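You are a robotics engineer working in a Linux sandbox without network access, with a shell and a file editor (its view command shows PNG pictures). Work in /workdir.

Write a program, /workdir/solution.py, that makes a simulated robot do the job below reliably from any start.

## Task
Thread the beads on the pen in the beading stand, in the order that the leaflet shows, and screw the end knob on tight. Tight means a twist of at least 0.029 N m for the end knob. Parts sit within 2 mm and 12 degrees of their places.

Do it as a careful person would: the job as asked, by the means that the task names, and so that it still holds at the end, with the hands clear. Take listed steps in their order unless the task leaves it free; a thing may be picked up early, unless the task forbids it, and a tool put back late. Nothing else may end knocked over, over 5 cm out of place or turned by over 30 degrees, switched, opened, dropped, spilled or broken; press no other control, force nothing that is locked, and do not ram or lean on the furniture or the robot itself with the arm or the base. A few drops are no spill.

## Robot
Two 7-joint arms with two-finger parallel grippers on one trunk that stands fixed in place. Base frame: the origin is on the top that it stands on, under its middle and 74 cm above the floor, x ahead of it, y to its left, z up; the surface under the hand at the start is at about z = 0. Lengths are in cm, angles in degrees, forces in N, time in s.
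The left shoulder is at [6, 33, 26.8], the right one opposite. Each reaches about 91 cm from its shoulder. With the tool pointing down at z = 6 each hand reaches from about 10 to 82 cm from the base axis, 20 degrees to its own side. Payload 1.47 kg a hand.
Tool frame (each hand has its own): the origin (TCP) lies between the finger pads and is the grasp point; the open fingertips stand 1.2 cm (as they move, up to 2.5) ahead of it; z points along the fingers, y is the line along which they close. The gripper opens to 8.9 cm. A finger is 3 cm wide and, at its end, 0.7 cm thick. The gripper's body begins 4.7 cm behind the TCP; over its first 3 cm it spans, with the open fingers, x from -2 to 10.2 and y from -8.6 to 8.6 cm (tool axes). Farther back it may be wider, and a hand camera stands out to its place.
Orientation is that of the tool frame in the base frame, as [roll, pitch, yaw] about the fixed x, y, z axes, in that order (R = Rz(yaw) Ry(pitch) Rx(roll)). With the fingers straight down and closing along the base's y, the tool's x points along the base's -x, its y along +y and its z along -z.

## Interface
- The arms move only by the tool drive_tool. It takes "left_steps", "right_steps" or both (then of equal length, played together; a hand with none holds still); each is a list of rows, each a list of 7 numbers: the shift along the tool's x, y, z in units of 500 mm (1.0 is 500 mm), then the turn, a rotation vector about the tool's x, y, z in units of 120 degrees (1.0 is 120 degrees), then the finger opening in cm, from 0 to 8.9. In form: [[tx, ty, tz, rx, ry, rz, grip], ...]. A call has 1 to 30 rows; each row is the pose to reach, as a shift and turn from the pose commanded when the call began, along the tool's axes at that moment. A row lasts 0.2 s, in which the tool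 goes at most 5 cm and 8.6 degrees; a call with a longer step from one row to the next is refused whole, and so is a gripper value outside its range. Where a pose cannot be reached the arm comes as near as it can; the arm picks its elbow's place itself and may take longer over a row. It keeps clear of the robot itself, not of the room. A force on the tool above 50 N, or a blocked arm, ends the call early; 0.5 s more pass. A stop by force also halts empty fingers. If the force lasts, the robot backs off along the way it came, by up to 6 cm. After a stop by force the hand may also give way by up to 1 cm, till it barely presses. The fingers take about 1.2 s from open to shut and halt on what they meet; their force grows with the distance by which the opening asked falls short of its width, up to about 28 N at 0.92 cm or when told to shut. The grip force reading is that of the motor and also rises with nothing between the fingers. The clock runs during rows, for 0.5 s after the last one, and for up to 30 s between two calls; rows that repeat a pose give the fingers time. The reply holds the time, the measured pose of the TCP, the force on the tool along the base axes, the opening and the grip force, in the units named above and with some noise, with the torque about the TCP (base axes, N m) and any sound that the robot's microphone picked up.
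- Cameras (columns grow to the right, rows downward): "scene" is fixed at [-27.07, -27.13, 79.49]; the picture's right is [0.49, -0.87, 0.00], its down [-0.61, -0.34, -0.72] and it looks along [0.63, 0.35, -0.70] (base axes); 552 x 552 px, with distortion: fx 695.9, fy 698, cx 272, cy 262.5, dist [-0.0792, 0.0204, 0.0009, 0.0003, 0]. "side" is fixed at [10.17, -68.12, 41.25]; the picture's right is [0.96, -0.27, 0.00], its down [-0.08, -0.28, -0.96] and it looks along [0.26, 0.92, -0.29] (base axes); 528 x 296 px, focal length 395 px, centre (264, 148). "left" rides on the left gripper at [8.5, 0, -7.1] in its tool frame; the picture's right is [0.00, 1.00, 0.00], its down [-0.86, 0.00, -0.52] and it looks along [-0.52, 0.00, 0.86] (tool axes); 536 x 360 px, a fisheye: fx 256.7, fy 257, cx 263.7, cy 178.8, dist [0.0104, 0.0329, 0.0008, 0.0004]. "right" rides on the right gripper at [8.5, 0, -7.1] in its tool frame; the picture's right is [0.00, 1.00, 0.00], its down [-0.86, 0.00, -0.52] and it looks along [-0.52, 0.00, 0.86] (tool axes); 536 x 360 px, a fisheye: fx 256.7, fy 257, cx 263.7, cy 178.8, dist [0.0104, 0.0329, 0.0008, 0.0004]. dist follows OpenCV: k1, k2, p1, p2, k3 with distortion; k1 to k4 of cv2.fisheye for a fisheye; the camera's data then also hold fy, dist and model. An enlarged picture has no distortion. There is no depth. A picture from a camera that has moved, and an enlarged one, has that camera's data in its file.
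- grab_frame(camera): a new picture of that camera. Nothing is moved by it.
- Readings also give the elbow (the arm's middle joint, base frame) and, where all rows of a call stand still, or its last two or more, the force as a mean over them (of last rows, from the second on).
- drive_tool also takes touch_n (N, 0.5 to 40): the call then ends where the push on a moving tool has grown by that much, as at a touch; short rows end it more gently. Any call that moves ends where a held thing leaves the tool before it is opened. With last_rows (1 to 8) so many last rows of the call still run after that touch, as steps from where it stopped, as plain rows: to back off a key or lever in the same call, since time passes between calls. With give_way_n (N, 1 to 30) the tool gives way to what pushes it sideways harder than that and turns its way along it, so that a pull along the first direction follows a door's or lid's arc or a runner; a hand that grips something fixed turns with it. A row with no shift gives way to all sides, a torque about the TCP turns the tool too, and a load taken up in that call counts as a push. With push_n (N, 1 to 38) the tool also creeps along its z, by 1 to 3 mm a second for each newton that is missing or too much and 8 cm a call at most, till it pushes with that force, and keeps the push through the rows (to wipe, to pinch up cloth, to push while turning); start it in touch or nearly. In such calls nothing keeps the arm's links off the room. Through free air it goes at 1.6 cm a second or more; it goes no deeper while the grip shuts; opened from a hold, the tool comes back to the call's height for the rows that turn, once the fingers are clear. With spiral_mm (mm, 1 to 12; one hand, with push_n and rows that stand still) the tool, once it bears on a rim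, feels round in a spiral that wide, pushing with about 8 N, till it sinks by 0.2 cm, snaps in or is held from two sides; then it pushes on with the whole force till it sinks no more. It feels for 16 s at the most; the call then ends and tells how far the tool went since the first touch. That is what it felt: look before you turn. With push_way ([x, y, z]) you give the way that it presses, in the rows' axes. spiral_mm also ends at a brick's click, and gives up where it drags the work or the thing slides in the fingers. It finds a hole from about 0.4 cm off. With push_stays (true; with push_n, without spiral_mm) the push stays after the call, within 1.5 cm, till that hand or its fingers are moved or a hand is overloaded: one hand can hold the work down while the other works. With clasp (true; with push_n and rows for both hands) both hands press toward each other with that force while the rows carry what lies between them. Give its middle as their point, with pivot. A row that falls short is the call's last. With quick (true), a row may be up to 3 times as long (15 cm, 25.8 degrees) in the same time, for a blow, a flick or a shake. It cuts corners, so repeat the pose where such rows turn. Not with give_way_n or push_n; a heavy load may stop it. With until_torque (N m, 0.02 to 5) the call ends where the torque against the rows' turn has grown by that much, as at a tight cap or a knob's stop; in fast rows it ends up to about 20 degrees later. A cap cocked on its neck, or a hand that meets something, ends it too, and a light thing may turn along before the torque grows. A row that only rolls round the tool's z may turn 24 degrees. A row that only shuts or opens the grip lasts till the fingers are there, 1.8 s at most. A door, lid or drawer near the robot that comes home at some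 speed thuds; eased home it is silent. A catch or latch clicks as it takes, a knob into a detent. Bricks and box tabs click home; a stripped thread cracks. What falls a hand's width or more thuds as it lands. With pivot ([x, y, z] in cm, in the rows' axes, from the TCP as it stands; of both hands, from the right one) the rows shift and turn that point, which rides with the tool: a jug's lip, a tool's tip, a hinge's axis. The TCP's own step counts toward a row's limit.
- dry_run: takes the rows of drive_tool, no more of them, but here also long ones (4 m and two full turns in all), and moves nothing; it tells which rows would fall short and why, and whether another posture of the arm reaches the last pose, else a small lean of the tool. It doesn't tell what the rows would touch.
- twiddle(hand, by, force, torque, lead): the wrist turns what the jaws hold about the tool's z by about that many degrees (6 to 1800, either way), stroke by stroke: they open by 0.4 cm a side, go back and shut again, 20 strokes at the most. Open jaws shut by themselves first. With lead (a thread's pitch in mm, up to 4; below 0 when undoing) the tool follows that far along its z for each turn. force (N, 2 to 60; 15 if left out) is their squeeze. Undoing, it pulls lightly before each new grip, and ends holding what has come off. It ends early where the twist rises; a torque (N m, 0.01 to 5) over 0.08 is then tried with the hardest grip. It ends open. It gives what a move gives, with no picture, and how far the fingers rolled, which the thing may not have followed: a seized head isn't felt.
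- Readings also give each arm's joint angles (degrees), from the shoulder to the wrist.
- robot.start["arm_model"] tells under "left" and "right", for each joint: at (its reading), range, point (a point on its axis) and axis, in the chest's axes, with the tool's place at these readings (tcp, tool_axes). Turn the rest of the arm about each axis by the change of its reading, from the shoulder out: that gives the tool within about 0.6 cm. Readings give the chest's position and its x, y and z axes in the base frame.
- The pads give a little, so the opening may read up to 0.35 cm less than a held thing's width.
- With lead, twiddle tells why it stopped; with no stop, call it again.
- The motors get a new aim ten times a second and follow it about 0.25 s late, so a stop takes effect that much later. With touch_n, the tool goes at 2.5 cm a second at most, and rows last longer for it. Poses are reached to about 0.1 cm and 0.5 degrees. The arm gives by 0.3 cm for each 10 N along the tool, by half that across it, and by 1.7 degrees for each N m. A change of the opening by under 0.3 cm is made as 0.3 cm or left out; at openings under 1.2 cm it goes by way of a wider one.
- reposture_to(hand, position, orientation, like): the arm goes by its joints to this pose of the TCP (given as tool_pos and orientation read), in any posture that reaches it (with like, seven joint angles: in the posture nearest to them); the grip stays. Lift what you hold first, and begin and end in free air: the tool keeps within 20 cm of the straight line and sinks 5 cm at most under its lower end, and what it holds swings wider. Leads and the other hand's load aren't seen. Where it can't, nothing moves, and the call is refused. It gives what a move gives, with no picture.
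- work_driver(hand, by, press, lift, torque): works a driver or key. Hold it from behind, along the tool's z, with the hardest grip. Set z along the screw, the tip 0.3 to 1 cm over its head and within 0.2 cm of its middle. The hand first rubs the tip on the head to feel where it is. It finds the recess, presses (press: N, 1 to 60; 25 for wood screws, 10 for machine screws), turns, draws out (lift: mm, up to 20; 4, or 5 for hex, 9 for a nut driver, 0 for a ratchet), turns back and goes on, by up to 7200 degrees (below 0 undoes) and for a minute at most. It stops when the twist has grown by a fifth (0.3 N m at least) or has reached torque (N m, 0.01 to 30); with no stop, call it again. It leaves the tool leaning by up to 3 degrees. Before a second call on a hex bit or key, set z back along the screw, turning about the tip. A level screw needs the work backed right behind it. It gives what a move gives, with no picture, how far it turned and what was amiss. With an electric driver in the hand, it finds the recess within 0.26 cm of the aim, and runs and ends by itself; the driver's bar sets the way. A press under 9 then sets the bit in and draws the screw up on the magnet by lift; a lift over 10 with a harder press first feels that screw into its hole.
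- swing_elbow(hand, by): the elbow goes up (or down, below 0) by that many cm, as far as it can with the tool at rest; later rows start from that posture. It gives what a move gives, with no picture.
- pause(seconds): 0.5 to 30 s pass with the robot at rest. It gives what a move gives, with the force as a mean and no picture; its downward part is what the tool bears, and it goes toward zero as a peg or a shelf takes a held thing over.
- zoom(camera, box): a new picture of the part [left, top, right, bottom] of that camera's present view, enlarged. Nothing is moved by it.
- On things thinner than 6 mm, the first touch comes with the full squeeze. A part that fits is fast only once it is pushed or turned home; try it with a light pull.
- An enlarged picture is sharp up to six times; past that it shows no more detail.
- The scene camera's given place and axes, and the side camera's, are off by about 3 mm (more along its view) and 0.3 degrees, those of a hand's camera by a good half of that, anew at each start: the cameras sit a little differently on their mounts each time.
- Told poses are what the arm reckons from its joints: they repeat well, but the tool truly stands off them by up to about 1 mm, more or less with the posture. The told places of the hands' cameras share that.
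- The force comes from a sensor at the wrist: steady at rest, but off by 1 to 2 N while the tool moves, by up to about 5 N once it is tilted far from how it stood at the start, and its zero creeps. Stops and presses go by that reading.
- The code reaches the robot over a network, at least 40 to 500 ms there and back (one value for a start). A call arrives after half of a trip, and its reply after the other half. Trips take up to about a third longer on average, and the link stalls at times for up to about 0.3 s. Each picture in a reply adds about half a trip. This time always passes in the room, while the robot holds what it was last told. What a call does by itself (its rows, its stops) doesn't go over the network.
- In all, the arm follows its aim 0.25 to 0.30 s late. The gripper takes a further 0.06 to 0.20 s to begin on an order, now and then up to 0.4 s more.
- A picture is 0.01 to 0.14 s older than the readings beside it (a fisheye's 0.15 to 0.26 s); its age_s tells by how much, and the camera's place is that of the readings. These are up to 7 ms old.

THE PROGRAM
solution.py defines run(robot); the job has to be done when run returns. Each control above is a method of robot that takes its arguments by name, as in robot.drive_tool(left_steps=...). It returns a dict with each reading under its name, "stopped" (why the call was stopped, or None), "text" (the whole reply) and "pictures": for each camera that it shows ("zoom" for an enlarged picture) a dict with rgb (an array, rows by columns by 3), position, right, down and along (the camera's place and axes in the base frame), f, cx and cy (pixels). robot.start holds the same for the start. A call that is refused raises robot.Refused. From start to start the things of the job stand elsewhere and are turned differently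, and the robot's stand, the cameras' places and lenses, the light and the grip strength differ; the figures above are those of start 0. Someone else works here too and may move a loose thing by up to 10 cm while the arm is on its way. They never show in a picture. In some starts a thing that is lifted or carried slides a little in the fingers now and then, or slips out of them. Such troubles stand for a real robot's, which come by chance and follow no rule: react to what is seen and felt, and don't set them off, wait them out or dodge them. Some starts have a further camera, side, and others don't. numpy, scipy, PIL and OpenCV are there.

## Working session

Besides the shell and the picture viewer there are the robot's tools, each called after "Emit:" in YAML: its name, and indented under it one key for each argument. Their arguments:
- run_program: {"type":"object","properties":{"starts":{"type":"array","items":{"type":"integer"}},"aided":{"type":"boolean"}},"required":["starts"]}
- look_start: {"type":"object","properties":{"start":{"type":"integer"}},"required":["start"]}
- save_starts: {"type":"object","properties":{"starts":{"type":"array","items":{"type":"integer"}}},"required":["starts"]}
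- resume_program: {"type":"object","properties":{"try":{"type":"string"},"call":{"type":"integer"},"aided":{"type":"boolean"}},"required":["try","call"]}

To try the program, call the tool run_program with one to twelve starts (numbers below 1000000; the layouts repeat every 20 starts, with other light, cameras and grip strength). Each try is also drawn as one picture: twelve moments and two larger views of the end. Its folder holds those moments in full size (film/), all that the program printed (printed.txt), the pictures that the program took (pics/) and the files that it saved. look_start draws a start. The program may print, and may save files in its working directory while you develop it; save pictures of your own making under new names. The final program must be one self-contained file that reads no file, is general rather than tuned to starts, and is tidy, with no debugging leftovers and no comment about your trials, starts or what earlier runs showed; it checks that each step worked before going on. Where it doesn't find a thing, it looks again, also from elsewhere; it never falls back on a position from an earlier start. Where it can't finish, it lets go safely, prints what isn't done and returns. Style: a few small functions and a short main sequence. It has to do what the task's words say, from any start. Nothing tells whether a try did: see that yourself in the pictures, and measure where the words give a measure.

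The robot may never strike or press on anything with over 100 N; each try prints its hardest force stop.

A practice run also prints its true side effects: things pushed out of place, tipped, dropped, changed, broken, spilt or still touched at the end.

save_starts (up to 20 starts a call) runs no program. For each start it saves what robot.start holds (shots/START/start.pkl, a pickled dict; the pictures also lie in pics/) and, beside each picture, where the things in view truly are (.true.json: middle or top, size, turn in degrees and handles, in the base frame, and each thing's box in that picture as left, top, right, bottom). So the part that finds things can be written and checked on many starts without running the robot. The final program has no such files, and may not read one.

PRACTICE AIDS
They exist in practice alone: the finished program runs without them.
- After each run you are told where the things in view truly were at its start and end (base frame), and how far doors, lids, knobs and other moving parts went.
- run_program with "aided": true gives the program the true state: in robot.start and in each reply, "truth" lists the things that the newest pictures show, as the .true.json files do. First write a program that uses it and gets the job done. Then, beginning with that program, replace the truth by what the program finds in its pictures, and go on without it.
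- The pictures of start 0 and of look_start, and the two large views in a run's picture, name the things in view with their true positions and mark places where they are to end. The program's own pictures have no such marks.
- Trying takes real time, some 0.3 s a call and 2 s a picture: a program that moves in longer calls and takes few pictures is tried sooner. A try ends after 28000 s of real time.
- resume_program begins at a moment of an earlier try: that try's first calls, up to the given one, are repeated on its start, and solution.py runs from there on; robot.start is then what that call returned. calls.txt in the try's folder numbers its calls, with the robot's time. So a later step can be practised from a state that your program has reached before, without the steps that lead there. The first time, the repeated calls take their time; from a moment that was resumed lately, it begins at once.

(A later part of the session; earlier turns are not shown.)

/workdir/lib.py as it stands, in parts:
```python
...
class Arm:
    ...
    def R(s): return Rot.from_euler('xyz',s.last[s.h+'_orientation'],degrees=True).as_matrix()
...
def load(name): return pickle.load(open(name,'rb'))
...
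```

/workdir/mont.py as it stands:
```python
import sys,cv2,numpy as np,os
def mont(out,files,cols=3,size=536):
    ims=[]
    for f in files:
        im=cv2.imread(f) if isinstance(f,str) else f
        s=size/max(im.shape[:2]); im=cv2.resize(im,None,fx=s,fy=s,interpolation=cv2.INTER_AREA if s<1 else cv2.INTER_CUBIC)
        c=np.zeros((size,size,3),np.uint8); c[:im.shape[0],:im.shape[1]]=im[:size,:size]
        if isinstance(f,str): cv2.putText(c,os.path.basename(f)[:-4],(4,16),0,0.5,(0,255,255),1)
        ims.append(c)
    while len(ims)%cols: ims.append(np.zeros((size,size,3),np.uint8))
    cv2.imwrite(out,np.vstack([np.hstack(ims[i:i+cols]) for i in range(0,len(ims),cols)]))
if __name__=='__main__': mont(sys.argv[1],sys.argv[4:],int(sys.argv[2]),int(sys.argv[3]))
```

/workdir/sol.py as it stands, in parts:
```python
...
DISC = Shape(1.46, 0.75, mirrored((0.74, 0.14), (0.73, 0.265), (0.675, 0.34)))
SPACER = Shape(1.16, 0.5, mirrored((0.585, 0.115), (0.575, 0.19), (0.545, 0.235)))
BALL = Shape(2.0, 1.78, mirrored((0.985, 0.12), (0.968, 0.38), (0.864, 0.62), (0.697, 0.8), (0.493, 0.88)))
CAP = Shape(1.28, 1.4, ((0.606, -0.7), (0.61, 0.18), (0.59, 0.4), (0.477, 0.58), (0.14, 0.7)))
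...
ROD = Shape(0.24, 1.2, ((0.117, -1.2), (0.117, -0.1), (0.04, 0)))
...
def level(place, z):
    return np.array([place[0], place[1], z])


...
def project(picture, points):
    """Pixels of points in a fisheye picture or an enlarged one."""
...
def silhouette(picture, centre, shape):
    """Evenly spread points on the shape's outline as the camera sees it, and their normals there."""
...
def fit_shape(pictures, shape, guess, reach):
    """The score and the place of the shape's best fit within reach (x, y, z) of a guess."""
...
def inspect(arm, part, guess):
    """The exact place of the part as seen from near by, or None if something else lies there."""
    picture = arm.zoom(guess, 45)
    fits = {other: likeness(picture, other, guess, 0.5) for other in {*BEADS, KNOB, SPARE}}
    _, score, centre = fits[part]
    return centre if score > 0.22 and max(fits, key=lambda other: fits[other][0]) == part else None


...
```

```bash
cd /workdir && for s in 123 126; do echo == $s; awk '/^fasten>/{p=1} p' runs/026_start$s/log.txt | awk '/^set_on_rod>/{p=1} p' | sed 's/ j \[[^]]*\]//; s/stopped in row//' | cut -c1-175 | head -38; done
```

```text
== 123
set_on_rod>  end knob [-0.08  0.05  1.98] inf 
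    #324 drive l t494.7 [27.97, 17.66, 23.97] [179.8, 0.1, -34.9] F [-0.1, -0.1, -0.2] Tz 0.0 op 1.24  
  hover  [28.   17.67 13.2 ]  None = True
    #325 drive l t495.9 [25.79, 14.37, 23.97] [-179.9, -0.3, -35.0] F [0.1, -0.1, 0.0] Tz 0.01 op 1.24  
    pic z/076_find_tip ([28.   17.67 16.  ] 45)
    #327 drive l t497.4 [30.29, 20.99, 24.06] [-180.0, 0.1, -34.6] F [0.0, -0.2, 0.3] Tz 0.0 op 1.24  
    pic z/077_find_tip ([28.   17.67 16.  ] 45)
  fit_shape ( ) ROD [28.   17.67 17.  ] (1 1 0) = (0.248 [28.04 17.21 17.  ])
  fit_shape () ROD [28.04 17.21 17.  ] (0.100 0.100 0) = (0.188 [28.07 17.15 17.  ])
    #329 drive l t500.1 [35.52, 2.59, 40.94] [-179.9, 0.0, -35.1] F [0.0, 0.0, 0.0] Tz 0.0 op 1.24  
    #330 repos l t501.7 [35.67, 2.68, 40.99] [-179.9, 0.1, 0.0] F [0.0, -0.2, 0.1] Tz 0.0 op 1.24  
    pic z/078_survey ()
  match_outline  bead board = (0.912 99 [23.67 -5.33  0.4 ])
  match_outline  beading stand = (0.838 0 [28.33 17.67  0.8 ])
  match_leaflet  (0.912 99 [23.67 -5.33  0.4 ]) = (0.910 -96 [45.67 18.67  0.  ])
    #333 drive l t504.8 [28.34, 17.63, 23.92] [179.7, -0.1, -34.5] F [0.0, -0.1, 0.0] Tz 0.01 op 1.24  
  hover  [28.33 17.67 13.2 ]  None = True
    #334 drive l t505.9 [26.1, 16.16, 24.06] [-179.7, -0.2, -34.5] F [0.0, 0.0, 0.0] Tz 0.0 op 1.24  
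    pic z/079_find_tip ([28.33 17.67 16.  ] 45)
    #336 drive l t507.4 [28.89, 20.31, 24.0] [-179.9, 0.2, -34.5] F [-0.1, -0.2, 0.0] Tz 0.0 op 1.24  
    pic z/080_find_tip ([28.33 17.67 16.  ] 45)
  fit_shape ( ) ROD [28.33 17.67 17.  ] (1 1 0) = (0.297 [28.28 17.21 17.  ])
  fit_shape () ROD [28.28 17.21 17.  ] (0.100 0.100 0) = (0.528 [28.28 17.24 17.  ])
  fit_shape () ROD [28.28 17.21 17.  ] (0.100 0.100 0) = (0.481 [28.2  17.21 17.  ])
  find_tip   = [28.28 17.21 17.  ]
    #338 drive l t508.9 [28.29, 17.24, 21.97] [-180.0, 0.1, -34.4] F [-0.2, 0.0, 0.1] Tz 0.01 op 1.24  
    pic z/081_set_on_rod ([28.19 17.24 19.99] 40)
  fit_shape () CAP [28.19 17.24 19.99] (0.700 0.700 0) = (0.495 [28.23 17.35 19.99])
    #340 drive l t510.7 [28.4, 17.05, 20.43] [-180.0, 0.1, -34.4] F [-0.1, -0.2, 0.3] Tz 0.0 op 1.24  
    #341 drive l t512.5 [28.41, 17.0, 19.52] [-179.9, 0.0, -34.4] F [-0.3, 0.3, 0.1] Tz 0.0 op 1.24 STOP  6 (left hand): the force on the tool changed by as much as was asked;
  fit_shape () CAP [28.23 17.35 20.15] (0.700 0.700 0) = (0.530 [28.34 17.26 20.15])
    #342 drive l t513.6 [28.36, 17.12, 20.58] [179.6, -0.2, -34.4] F [0.0, -0.2, 0.0] Tz 0.0 op 1.24  
    #343 drive l t514.7 [28.35, 17.1, 20.21] [-180.0, 0.1, -34.4] F [0.1, 0.0, 0.1] Tz 0.01 op 1.24  
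    #344 drive l t516.4 [28.38, 17.09, 19.28] [-180.0, 0.1, -34.4] F [-0.2, 0.0, 1.1] Tz 0.01 op 1.2 STOP  5 (left hand): the force on the tool changed by as much as was asked
  fit_shape () CAP [28.34 17.26 20.39] (0.700 0.700 0) = (0.380 [28.56 17.09 20.39])
    #345 drive l t517.5 [28.29, 17.03, 20.3] [-179.6, -0.4, -35.0] F [0.5, 0.0, -0.4] Tz 0.0 op 1.2  
    #346 drive l t518.7 [27.93, 17.46, 19.99] [179.8, 0.3, -34.3] F [0.7, -0.4, -0.3] Tz 0.0 op 1.2  
    #347 drive l t520.3 [27.93, 17.45, 19.3] [179.8, 0.3, -34.3] F [-0.3, 0.0, 0.5] Tz 0.0 op 1.2 STOP  5 (left hand): the force on the tool changed by as much as was asked; t
== 126
set_on_rod>  end knob [-0.02  0.08  1.93] inf 
    #306 drive l t561.7 [27.74, 22.69, 23.94] [179.7, 0.1, -25.4] F [0.0, -0.4, 0.1] Tz 0.01 op 1.32  
  hover  [27.67 22.67 13.2 ]  None = True
    #307 drive l t563.3 [25.91, 18.97, 24.01] [-179.7, -0.1, -25.5] F [0.0, -0.1, 0.0] Tz 0.02 op 1.32  
    pic z/076_find_tip ([27.67 22.67 16.  ] 45)
    #309 drive l t565.7 [29.43, 26.34, 24.03] [179.8, 0.1, -25.5] F [0.0, -0.5, -0.5] Tz 0.01 op 1.32  
    pic z/077_find_tip ([27.67 22.67 16.  ] 45)
  fit_shape ( ) ROD [27.67 22.67 17.  ] (1 1 0) = (0.316 [27.82 22.59 17.  ])
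  fit_shape () ROD [27.82 22.59 17.  ] (0.100 0.100 0) = (0.516 [27.86 22.55 17.  ])
  fit_shape () ROD [27.82 22.59 17.  ] (0.100 0.100 0) = (0.211 [27.76 22.59 17.  ])
    #311 drive l t569.0 [42.27, 8.16, 41.04] [-179.9, 0.2, -25.5] F [0.2, -0.4, -0.1] Tz 0.01 op 1.32  
    #312 repos l t570.7 [42.33, 8.34, 41.01] [-179.9, -0.2, -0.3] F [0.1, -0.4, 0.1] Tz 0.01 op 1.32  
    pic z/078_survey ()
  match_outline  bead board = (0.927 99 [30.33  0.33  0.4 ])
  match_outline  beading stand = (0.897 0 [27.67 22.67  0.8 ])
  match_leaflet  (0.927 99 [30.33  0.33  0.4 ]) = (0.828 -87 [46.33 20.33  0.  ])
    #315 drive l t574.8 [28.09, 22.04, 24.62] [179.7, -0.2, -24.1] F [0.2, -0.5, 0.2] Tz 0.02 op 0.0 STOP  7 (left hand): the held thing left the tool; the commanded pose is n
    #317 drive l t577.0 [27.66, 22.68, 23.95] [179.8, 0.0, -40.5] F [0.5, -0.4, 0.3] Tz 0.02 op 0.0  
  hover  [27.67 22.67 13.2 ]  None = True
    #318 drive l t578.4 [25.29, 21.46, 24.0] [-180.0, -0.1, -40.4] F [-0.2, 0.1, 0.0] Tz 0.02 op 0.0  
    pic z/079_find_tip ([27.67 22.67 16.  ] 45)
    #320 drive l t580.5 [28.56, 25.2, 24.01] [-180.0, -0.1, -40.4] F [0.0, -0.3, -0.2] Tz 0.01 op 0.0  
    pic z/080_find_tip ([27.67 22.67 16.  ] 45)
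  fit_shape ( ) ROD [27.67 22.67 17.  ] (1 1 0) = (0.370 [27.9  22.48 17.  ])
  fit_shape () ROD [27.9  22.48 17.  ] (0.100 0.100 0) = (0.557 [27.89 22.53 17.  ])
  fit_shape () ROD [27.9  22.48 17.  ] (0.100 0.100 0) = (0.554 [27.88 22.47 17.  ])
  find_tip   = [27.9  22.48 17.  ]
    #322 drive l t582.7 [27.82, 22.48, 22.02] [-179.8, 0.3, -40.7] F [0.3, -0.3, 0.3] Tz 0.02 op 0.0  
    pic z/081_set_on_rod ([27.75 22.45 20.09] 40)
  fit_shape () CAP [27.75 22.45 20.09] (0.700 0.700 0) = (0.191 [28.17 22.18 20.09])
  fit_shape () CAP [27.75 22.45 20.09] (0.700 0.700 0.700) = (0.204 [27.86 22.16 19.75])
    #324 drive l t585.4 [27.89, 22.78, 20.67] [179.8, 0.0, -40.7] F [0.0, -0.2, 0.5] Tz 0.01 op 0.0  
    #325 drive l t587.8 [27.98, 22.8, 19.38] [-179.8, -0.3, -40.2] F [0.0, -0.3, 0.5] Tz 0.02 op 0.0 STOP  7 (left hand): the force on the tool changed by as much as was asked
    #326 drive l t589.6 [27.98, 22.8, 19.38] [-179.8, -0.3, -40.2] F [0.4, -0.1, 0.0] Tz 0.01 op 3.2  
    #327 drive l t591.1 [27.9, 22.83, 23.99] [179.9, -0.2, -40.7] F [-0.1, -0.6, 0.2] Tz 0.02 op 3.2  
  let_go  = None
  set_on_rod  end knob [-0.02  0.08  1.93] inf  = None
pick>  end knob 
```

```bash
cd /workdir && python mont.py v/a.png 6 270 $(ls runs/026_start123/z/*{find_tip,set_on_rod}.jpg | sort | tail -6) $(ls runs/026_start126/z/*{find_tip,set_on_rod}.jpg | sort | tail -6) $(ls runs/026_start139/z/*find_tip.jpg | tail -8 | head -6)
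```

```text
(no output)
```

View /workdir/v/a.png

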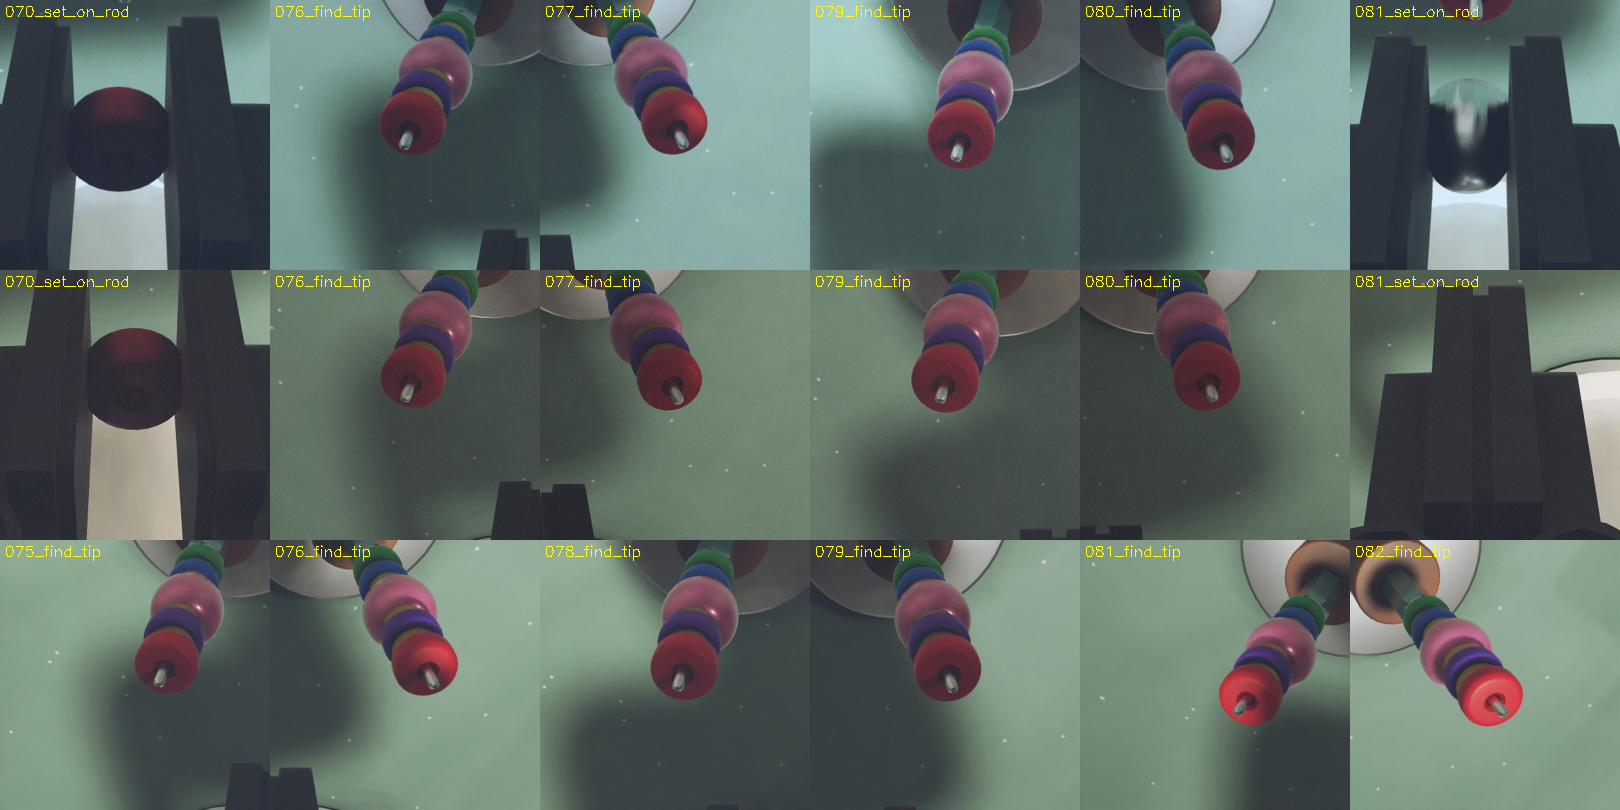

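```bash
cd /workdir && awk '/^fasten>/{p=1} p' runs/026_start123/log.txt | awk '/#347/{p=1} p' | sed 's/ j \[[^]]*\]//; s/stopped in row//' | cut -c1-105 | grep "STOP\|let_go\|SOUND\|#3[67]" | head -24; grep "find_tip  " runs/026_start123/log.txt | cut -d= -f2 | tr '\n' ' '; echo; grep "find_tip  " runs/026_start139/log.txt | cut -d= -f2| tr '\n' ' '; echo; for s in 120 128 139; do grep STOP runs/026_start$s/log.txt | sed 's/ j \[[^]]*\]//; s/stopped in row//' | cut -c1-108 | head -6; done; cat > t13.py <<'E'
from lib import load
import glob,sys
from sol import *
np.set_printoptions(suppress=True,precision=2,linewidth=220,sign=' ',floatmode='fixed')
for d in sorted(glob.glob(sys.argv[1])):
    print(d); row=[]
    for f in sorted(glob.glob(d+'/z/*.pkl')):
        if not('find_tip' in f or 'set_on' in f or 'survey' in f): continue
        c=load(f)
        if c['op']>2.2 or not c['truth']: continue
        t=min([q for q in c['truth'] if 'bead' in q['name'] or 'knob' in q['name']],key=lambda q:norm(q['centre']-c['p']))
        o=c['R'].T@(t['centre']-c['p'])
        if norm(o)<3.5: row.append(f"{o[0]:.1f},{o[2]:.1f},{t['tilt']}")
        if 'set_on' in f: print('  ',t['name'][:6],*row,sep='  '); row=[]
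E
python t13.py runs/026_start126
```

```text
    #347 drive l t520.3 [27.93, 17.45, 19.3] [179.8, 0.3, -34.3] F [-0.3, 0.0, 0.5] Tz 0.0 op 1.2 STOP  5
    #353 drive l t528.0 [27.95, 17.21, 19.3] [179.7, 0.2, -34.3] F [0.6, 0.2, 1.1] Tz 0.0 op 1.24 STOP  5
    #356 drive l t531.8 [28.3, 17.17, 19.31] [179.9, -0.2, -34.3] F [0.0, -0.1, 0.9] Tz 0.0 op 1.2 STOP  
    #359 drive l t535.6 [27.83, 17.49, 19.29] [180.0, -0.2, -34.3] F [0.5, -0.8, 0.3] Tz 0.0 op 1.2 STOP 
    #360 drive l t536.8 [27.77, 17.55, 20.3] [-180.0, 0.1, -34.3] F [0.0, -0.2, -0.6] Tz -0.01 op 1.2  
    #361 drive l t537.9 [28.24, 17.53, 19.93] [179.8, 0.1, -34.7] F [-0.5, -0.6, 0.1] Tz 0.0 op 1.2  
    #362 drive l t539.4 [28.19, 17.53, 19.28] [-179.9, -0.3, -34.7] F [-0.1, -0.3, 0.3] Tz 0.0 op 1.2 STO
    #363 drive l t540.5 [28.18, 17.53, 20.3] [-179.8, 0.3, -34.2] F [0.2, -0.2, -0.2] Tz 0.0 op 1.2  
    #364 drive l t541.7 [27.89, 17.2, 19.98] [-179.9, 0.0, -34.8] F [0.7, 0.7, 0.7] Tz 0.0 op 1.2  
    #365 drive l t543.3 [27.92, 17.11, 19.28] [-180.0, 0.0, -34.7] F [0.8, 0.5, -0.8] Tz 0.0 op 1.24 STOP
    #366 drive l t544.5 [27.89, 17.13, 20.36] [179.7, -0.2, -34.2] F [1.0, 0.5, -0.4] Tz -0.01 op 1.24  
    #367 drive l t545.6 [27.89, 17.16, 23.98] [-180.0, 0.2, -34.2] F [0.1, -0.3, -0.7] Tz 0.0 op 1.24  
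    #368 drive l t547.2 [24.59, 5.04, 23.98] [-180.0, -0.1, -57.0] F [0.0, -0.2, -0.1] Tz 0.0 op 1.24  
    #369 drive l t549.9 [24.57, 5.02, 20.07] [-179.8, -0.2, -57.0] F [0.4, -0.2, 0.9] Tz 0.0 op 1.24 STOP
    #370 drive l t551.4 [24.56, 5.03, 20.07] [-179.9, -0.2, -57.0] F [-0.1, -0.2, 0.1] Tz 0.01 op 3.16  
    #371 drive l t552.5 [24.58, 5.09, 23.98] [179.7, 0.1, -56.5] F [0.2, -0.1, 0.0] Tz 0.0 op 3.16  SOUND
  let_go  = None
    #372 drive l t553.6 [24.58, 5.08, 23.98] [179.7, 0.1, -56.5] F [0.2, -0.1, 0.0] Tz 0.0 op 2.64  
    #373 drive l t555.7 [35.67, 2.61, 41.04] [-179.9, -0.1, -56.5] F [-0.3, -0.1, -0.1] Tz 0.01 op 2.64  
    #374 repos l t557.7 [35.71, 2.7, 41.01] [-179.8, -0.1, 0.1] F [0.1, -0.1, 0.2] Tz 0.0 op 2.64  
    #378 drive l t562.4 [27.16, -11.41, 24.07] [179.6, -0.1, -64.4] F [0.1, -0.2, 0.1] Tz 0.01 op 2.64  
    #379 drive l t569.4 [27.39, -11.3, 8.95] [-179.9, -0.3, -64.3] F [0.1, -0.2, 0.3] Tz 0.0 op 2.64  
  let_go  = None
 [28.21 17.68 17.02]  [28.27 17.39 17.21]  [28.11 17.49 17.  ]  [28.1  17.46 17.  ]  [28.1  17.48 17.  ]  [28.09 17.48 17.  ]  [28.33 17.23 17.  ]  [28.27 17.24 17.  ]  [28.26 17.18 17.  ]  [28.29 17.18 17.  ]  [28.33 17.22 17.  ]  [28.28 17.21 17.  ] 
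 [18.04 12.28 16.94]  [18.12 12.46 17.  ]  [17.99 12.43 17.  ]  [17.97 12.42 17.  ]  [18.05 12.31 17.  ]  [18.18 12.09 17.  ]  [18.   12.39 17.  ]  [17.97 12.43 17.  ]  [18.01 12.41 17.  ]  [17.96 12.45 17.  ]  [18.05 12.39 17.  ] 
    #48 drive l t76.8 [23.06, 22.4, 18.7] [-179.9, -0.3, -31.8] F [-0.1, -0.1, 0.4] Tz 0.0 op 1.47 STOP  5 (
    #51 drive l t80.5 [23.11, 22.44, 18.7] [-179.9, -0.2, -31.3] F [-0.2, -0.3, 0.5] Tz 0.0 op 1.47 STOP  4 
    #83 drive l t130.4 [23.07, 22.41, 18.75] [179.9, 0.3, -31.7] F [0.0, -0.1, 0.4] Tz 0.0 op 1.13 STOP  5 (
    #86 drive l t134.1 [23.06, 22.46, 18.75] [179.9, 0.3, -31.2] F [-0.4, -0.6, 0.7] Tz 0.0 op 1.13 STOP  4 
    #118 drive l t182.4 [23.18, 22.35, 18.71] [179.9, -0.3, -31.7] F [-0.2, -0.4, 0.8] Tz 0.0 op 1.52 STOP  
    #121 drive l t186.1 [23.23, 22.3, 18.71] [-179.7, -0.1, -31.6] F [-0.1, -0.1, 0.7] Tz 0.0 op 1.52 STOP  
    #106 drive l t166.5 [18.22, 12.16, 18.82] [179.9, -0.1, -59.5] F [0.2, -0.1, 0.1] Tz -0.01 op 1.47 STOP 
    #109 drive l t170.2 [18.26, 12.03, 18.84] [179.7, 0.3, -59.5] F [-0.3, 0.7, 0.5] Tz 0.0 op 1.47 STOP  4 
    #141 drive l t220.8 [18.14, 12.17, 15.9] [-179.9, -0.2, -59.7] F [-1.7, 1.3, -0.1] Tz 0.01 op 1.21 STOP 
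    #170 drive l t261.2 [18.2, 12.2, 18.79] [179.6, -0.1, -59.3] F [-0.5, 0.0, 0.8] Tz 0.0 op 1.87 STOP  5 (
    #173 drive l t264.9 [18.21, 12.2, 18.75] [180.0, 0.2, -59.8] F [-0.1, -0.1, 0.0] Tz 0.01 op 1.87 STOP  4
    #331 drive l t508.4 [18.2, 12.17, 19.57] [-179.9, 0.0, -59.1] F [-0.7, 0.1, 0.3] Tz 0.0 op 1.23 STOP  5 
    #135 drive l t203.7 [18.23, 12.07, 18.6] [179.8, 0.1, -59.5] F [-0.1, 0.0, 0.2] Tz -0.01 op 1.15 STOP  5
    #138 drive l t209.3 [18.2, 12.09, 15.5] [-179.8, -0.1, -59.5] F [-0.7, 1.1, 0.2] Tz 0.0 op 1.15 STOP  15
    #167 drive l t248.5 [18.12, 12.22, 18.76] [-180.0, 0.0, -59.5] F [0.1, -0.1, 1.1] Tz 0.0 op 1.92 STOP  5
    #170 drive l t251.9 [18.13, 12.17, 18.74] [-180.0, 0.0, -59.5] F [0.3, -0.1, 1.1] Tz 0.0 op 1.92 STOP  4
    #347 drive l t509.0 [25.93, -0.63, 4.86] [-180.0, -0.1, -74.6] F [0.2, -0.3, 0.3] Tz 0.0 op 1.25 STOP  6
runs/026_start126
    disc b  0.0,1.5,0  0.1,1.5,1  0.1,1.5,0
    spacer  0.1,1.6,0  0.0,1.5,0  0.1,1.5,0
    disc b  0.1,1.4,0  0.1,1.4,0  0.1,1.4,0
    spacer  0.0,1.5,1  0.1,1.5,0  0.1,1.5,0
    glitte  0.1,1.0,1  0.1,1.0,1  0.1,1.0,1
    spacer  -0.1,1.5,1  0.0,1.5,1  -0.0,1.5,1
    disc b  0.0,1.4,1  0.1,1.4,0  0.0,1.4,0
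    spacer  0.1,1.7,1  0.0,1.6,0  0.1,1.6,0
    disc b  -0.0,1.5,0  -0.0,1.4,0  -0.0,1.4,0
    disc b  0.6,1.9,0  0.7,1.9,1  0.7,1.9,0
```

```bash
cd /workdir && awk '/^calibrate>/{p=1} p' runs/026_start120/log.txt | sed 's/ j \[[^]]*\]//; s/stopped in row//; s/drive l t[0-9.]* //' | grep "find_tip  \|set_on_rod\|0.700\|STOP\|, 13.[0-9]*\] \|, 19.[0-9]*\] " | grep -v "pic z" | cut -c1-110 | head -36; cat > t14.py <<'E'
from lib import load
import glob,sys
from sol import *
np.set_printoptions(suppress=True,precision=2,linewidth=220,sign=' ',floatmode='fixed')
SH=[DISC,SPACER,DISC,SPACER,BALL,SPACER,DISC,SPACER,DISC,CAP]
for d in sorted(glob.glob(sys.argv[1])):
    F=sorted(glob.glob(d+'/z/*.pkl')); A=[]
    for i,k in enumerate([k for k,f in enumerate(F) if 'set_on' in f][:9]):
        c=load(F[k]); g=c['args'][0]; R=c['R']; cs=[load(F[k-2]),load(F[k-1])]; gt=cs[0]['args'][0]+Z
        t=min(c['truth'],key=lambda q:norm(q['centre']-g)); pen=np.array([q for q in c['truth']+cs[0]['truth'] if 'pen' in q['name']][0]['centre'])
        P=fit_shape([c],SH[i],g,(.7,.7,0))[1]; Pf=fit_shape([c],SH[i],g,(.5,.5,.5))[1]
        T=fit_shape(cs,ROD,gt,(1,1,0))[1]; Tf=fit_shape(cs,ROD,T,(.5,.5,.5))[1]
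        A.append(np.r_[R.T@(P-t['centre']),R.T@(Pf-t['centre']),R.T@(T-level(pen,17)),R.T@(Tf-level(pen,17))])
    A=np.array(A); print(d[5:],'err',c['err']); 
    for n,a in (('med',np.median(A,0)),('sd ',A.std(0))): print('  ',n,'hand',a[:3],'free',a[3:6],'tip',a[6:8],'free',a[9:])
E
python t14.py 'runs/02[26]*'
```

```text
  find_tip   None 0.900 = [23.04 22.52 16.69]
  find_tip   -31.608 0.900 = [22.97 22.54 16.91]
set_on_rod>  green disc [-0.02  0.    1.43] 13.200 
  find_tip   = [23.04 22.5  17.  ]
  fit_shape () DISC [23.07 22.55 20.53] (0.700 0.700 0) = (0.628 [23.05 22.62 20.53])
    #47 [23.08, 22.41, 19.53] [-179.9, -0.3, -31.8] F [-0.3, -0.5, -0.2] Tz 0.0 op 1.47  
    #48 [23.06, 22.4, 18.7] [-179.9, -0.3, -31.8] F [-0.1, -0.1, 0.4] Tz 0.0 op 1.47 STOP  5 (left hand): the 
  fit_shape () DISC [23.05 22.62 20.64] (0.700 0.700 0) = (0.651 [23.13 22.57 20.64])
    #49 [23.06, 22.4, 19.69] [-179.9, 0.4, -31.8] F [-0.4, -0.2, -0.3] Tz -0.01 op 1.47  
    #50 [23.17, 22.41, 19.45] [-179.9, -0.3, -31.3] F [-0.2, -0.1, -0.1] Tz 0.0 op 1.47  
    #51 [23.11, 22.44, 18.7] [-179.9, -0.2, -31.3] F [-0.2, -0.3, 0.5] Tz 0.0 op 1.47 STOP  4 (left hand): the
  fit_shape () DISC [23.13 22.57 20.64] (0.700 0.700 0) = (0.651 [23.13 22.57 20.64])
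    #52 [23.15, 22.36, 19.69] [179.7, 0.1, -31.8] F [0.0, -0.3, -0.3] Tz -0.01 op 1.47  
    #53 [22.87, 22.56, 19.44] [-179.9, -0.2, -31.3] F [-0.2, 0.0, -0.1] Tz -0.01 op 1.47  
    #54 [22.87, 22.59, 13.17] [179.7, 0.1, -31.9] F [0.0, -0.1, 0.0] Tz -0.01 op 1.47  
    #55 [22.87, 22.59, 13.17] [179.7, 0.1, -31.9] F [0.0, -0.1, 0.1] Tz -0.01 op 2.69  
  set_on_rod  green disc [-0.02  0.    1.43] 13.200  = [23.04 22.5  17.  ]
set_on_rod>  gold spacer [ 0.   -0.01  1.61] 13.200 
  find_tip   = [23.02 22.53 17.  ]
  fit_shape () SPACER [23.03 22.58 20.31] (0.700 0.700 0) = (0.547 [23.04 22.65 20.31])
    #82 [23.01, 22.46, 19.58] [-179.8, 0.1, -31.7] F [-0.2, -0.3, 0.2] Tz 0.0 op 1.13  
    #83 [23.07, 22.41, 18.75] [179.9, 0.3, -31.7] F [0.0, -0.1, 0.4] Tz 0.0 op 1.13 STOP  5 (left hand): the f
  fit_shape () SPACER [23.04 22.65 20.42] (0.700 0.700 0) = (0.583 [23.13 22.59 20.42])
    #84 [22.97, 22.44, 19.74] [179.9, -0.4, -31.7] F [0.2, -0.3, -0.4] Tz 0.0 op 1.13  
    #85 [23.11, 22.46, 19.48] [-179.8, 0.0, -31.2] F [-0.1, -0.3, 0.2] Tz 0.0 op 1.13  
    #86 [23.06, 22.46, 18.75] [179.9, 0.3, -31.2] F [-0.4, -0.6, 0.7] Tz 0.0 op 1.13 STOP  4 (left hand): the 
  fit_shape () SPACER [23.13 22.59 20.42] (0.700 0.700 0) = (0.582 [23.13 22.59 20.42])
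    #87 [23.07, 22.43, 19.77] [179.9, -0.1, -31.7] F [0.0, 0.2, 0.1] Tz -0.01 op 1.13  
    #88 [22.85, 22.59, 19.44] [179.9, -0.1, -31.7] F [-0.2, -0.3, 0.4] Tz 0.0 op 1.13  
    #89 [22.66, 22.57, 13.2] [179.9, -0.1, -31.7] F [-0.2, 0.1, 0.4] Tz 0.0 op 1.13  
    #90 [22.66, 22.56, 13.21] [-179.8, 0.2, -31.7] F [-0.3, 0.0, 0.4] Tz 0.0 op 2.32  
  set_on_rod  gold spacer [ 0.   -0.01  1.61] 13.200  = [23.02 22.53 17.  ]
set_on_rod>  blue disc [-0.03  0.01  1.45] 13.200 
  find_tip   = [23.09 22.48 17.  ]
  fit_shape () DISC [23.01 22.54 20.53] (0.700 0.700 0) = (0.662 [23.01 22.61 20.53])
    #117 [23.14, 22.36, 19.52] [179.9, -0.3, -31.7] F [-0.3, -0.3, 0.2] Tz 0.0 op 1.52  
022_start64 err [-0.01  0.22 -0.00]
   med hand [-0.01 -0.01 -0.00] free [-0.02 -0.02 -0.00] tip [ 0.01 -0.00] free [ 0.00 -0.00  0.00]
   sd  hand [ 0.04  0.04  0.04] free [ 0.05  0.04  0.03] tip [ 0.02  0.02] free [ 0.03  0.02  0.03]
022_start77 err [-0.06 -0.12  0.21]
   med hand [-0.10 -0.01 -0.01] free [-0.11 -0.01  0.01] tip [-0.07  0.01] free [-0.06  0.01 -0.03]
   sd  hand [ 0.03  0.02  0.03] free [ 0.04  0.02  0.04] tip [ 0.01  0.02] free [ 0.02  0.02  0.18]
026_start120 err [ 0.05  0.03  0.20]
   med hand [-0.21 -0.04  0.07] free [-0.10 -0.04 -0.01] tip [ 0.03 -0.03] free [ 0.02 -0.03 -0.08]
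   sd  hand [ 0.04  0.02  0.04] free [ 0.05  0.02  0.03] tip [ 0.05  0.02] free [ 0.05  0.02  0.06]
026_start123 err [ 0.03 -0.24 -0.11]
   med hand [-0.06 -0.05  0.04] free [ 0.02 -0.05 -0.06] tip [ 0.23  0.01] free [ 0.24 -0.00 -0.12]
   sd  hand [ 0.07  0.02  0.06] free [ 0.03  0.02  0.05] tip [ 0.10  0.04] free [ 0.10  0.04  0.04]
026_start126 err [ 0.14  0.05  0.26]
   med hand [-0.19  0.10  0.01] free [-0.02  0.08 -0.18] tip [-0.04  0.07] free [-0.03  0.07 -0.02]
   sd  hand [ 0.03  0.03  0.04] free [ 0.04  0.03  0.04] tip [ 0.01  0.02] free [ 0.01  0.02  0.03]
026_start127 err [-0.13  0.23  0.28]
   med hand [ 0.01 -0.08  0.00] free [-0.03 -0.08  0.04] tip [ 0.08 -0.07] free [ 0.08 -0.07  0.05]
   sd  hand [ 0.02  0.02  0.03] free [ 0.03  0.02  0.04] tip [ 0.04  0.03] free [ 0.04  0.03  0.06]
026_start128 err [ 0.04 -0.05  0.11]
   med hand [-0.23  0.03  0.02] free [-0.12  0.02 -0.09] tip [ 0.11  0.06] free [ 0.11  0.06 -0.04]
   sd  hand [ 0.05  0.03  0.03] free [ 0.04  0.03  0.02] tip [ 0.07  0.03] free [ 0.07  0.03  0.08]
026_start139 err [ 0.16  0.01  0.03]
   med hand [-0.10  0.03 -0.01] free [-0.02  0.03 -0.08] tip [ 0.08  0.06] free [ 0.07  0.05 -0.06]
   sd  hand [ 0.06  0.02  0.03] free [ 0.05  0.02  0.04] tip [ 0.08  0.02] free [ 0.08  0.02  0.16]
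```

```bash
cd /workdir && awk '/^fasten>/{p=1} p' runs/026_start126/log.txt | sed 's/ j \[[^]]*\]//; s/stopped in row//' | cut -c1-125 | sed -n '10,22p'; cat > t15.py <<'E'
from lib import load
import glob,sys
from sol import *
np.set_printoptions(suppress=True,precision=2,linewidth=220,sign=' ',floatmode='fixed')
ims=[]
for d in sorted(glob.glob('runs/02[026]*')):
    F=sorted(glob.glob(d+'/z/*inspect.pkl'))
    for f in F:
        c=load(f); g=c['args'][0]
        k=[q for q in c['truth'] if 'knob' in q['name']]
        if k and norm(k[0]['centre']-g)<1 and abs(g[2]-2.9)<.01:
            s,P=fit_shape([c],CAP,g,(.5,.5,0)); print(d[5:],f'{s:.2f}','guess',c['R'].T@(g-k[0]['centre']),'fit',c['R'].T@(P-k[0]['centre']))
            im=c['rgb'][:,:,::-1].copy()
            for Q,col in((P,(0,0,255)),(np.array(k[0]['centre']),(0,255,0))):
                for u,v in project(c,Q+silhouette(c,Q,CAP)[0]): cv2.circle(im,(int(u),int(v)),1,col,-1)
            h=im.shape[0]//2; ims.append(im[h-130:h+130,h-130:h+130]); break
from mont import mont
mont('v/a.png',ims,6,260)
E
python t15.py
```

```text
  match_leaflet  (0.915 99 [30.33  0.33  0.4 ]) = (0.884 -87 [46.33 20.33  0.  ])
    pic z/073_likely_places ([30.33  0.33  0.4 ] 90)
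  match_outline  bead board [30.33  0.33  0.4 ] 17 8 = (0.602 98.500 [30.08  0.21  0.4 ])
  likely_places  end knob  = ([33.4  -5.64  2.9 ] [30.89 11.04  2.9 ] [31.68  2.54  2.9 ])
    #292 drive l t529.4 [33.36, -5.67, 24.02] [179.9, 0.0, -54.6] F [0.0, -0.3, 0.4] Tz 0.02 op 2.65  
  hover  [33.4  -5.64  4.85]  = True
    #293 drive l t536.5 [33.45, -5.61, 9.0] [179.9, -0.1, -55.0] F [-0.1, -0.3, 0.2] Tz 0.02 op 2.65  
    pic z/074_inspect ([33.4  -5.64  2.9 ] 45)
  inspect  end knob [33.4  -5.64  2.9 ] = None
    #295 drive l t539.4 [33.38, -5.62, 24.08] [-179.7, -0.1, -54.5] F [-0.3, -0.2, 0.3] Tz 0.01 op 2.65  
    #297 drive l t542.0 [30.91, 11.06, 23.94] [179.9, 0.3, -41.3] F [0.0, -0.4, 0.2] Tz 0.01 op 2.65  
  hover  [30.89 11.04  4.85]  = True
    #298 drive l t549.2 [30.93, 10.97, 9.04] [179.9, -0.2, -41.4] F [-0.1, -0.5, 0.6] Tz 0.02 op 2.65  
020_start42 0.35 guess [ 0.20 -0.06 -0.00] fit [-0.02 -0.16  0.00]
020_start44 0.41 guess [ 0.06  0.01 -0.00] fit [-0.01  0.03  0.00]
020_start52 0.44 guess [-0.18  0.02 -0.00] fit [-0.19 -0.09 -0.00]
022_start64 0.48 guess [-0.01 -0.05  0.00] fit [-0.03  0.04  0.00]
022_start77 0.49 guess [-0.09  0.08  0.00] fit [-0.09  0.01  0.00]
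026_start120 0.39 guess [ 0.21 -0.03 -0.00] fit [-0.13  0.01  0.00]
026_start123 0.43 guess [-0.11 -0.05  0.00] fit [ 0.00 -0.04 -0.00]
026_start126 0.30 guess [-0.27  0.32 -0.00] fit [-0.74  0.14 -0.00]
026_start127 0.47 guess [-0.18 -0.11 -0.00] fit [-0.11 -0.09 -0.00]
026_start128 0.33 guess [-0.20 -0.06 -0.00] fit [-0.15 -0.01 -0.00]
026_start139 0.48 guess [ 0.09 -0.01  0.00] fit [-0.01 -0.04  0.00]
```

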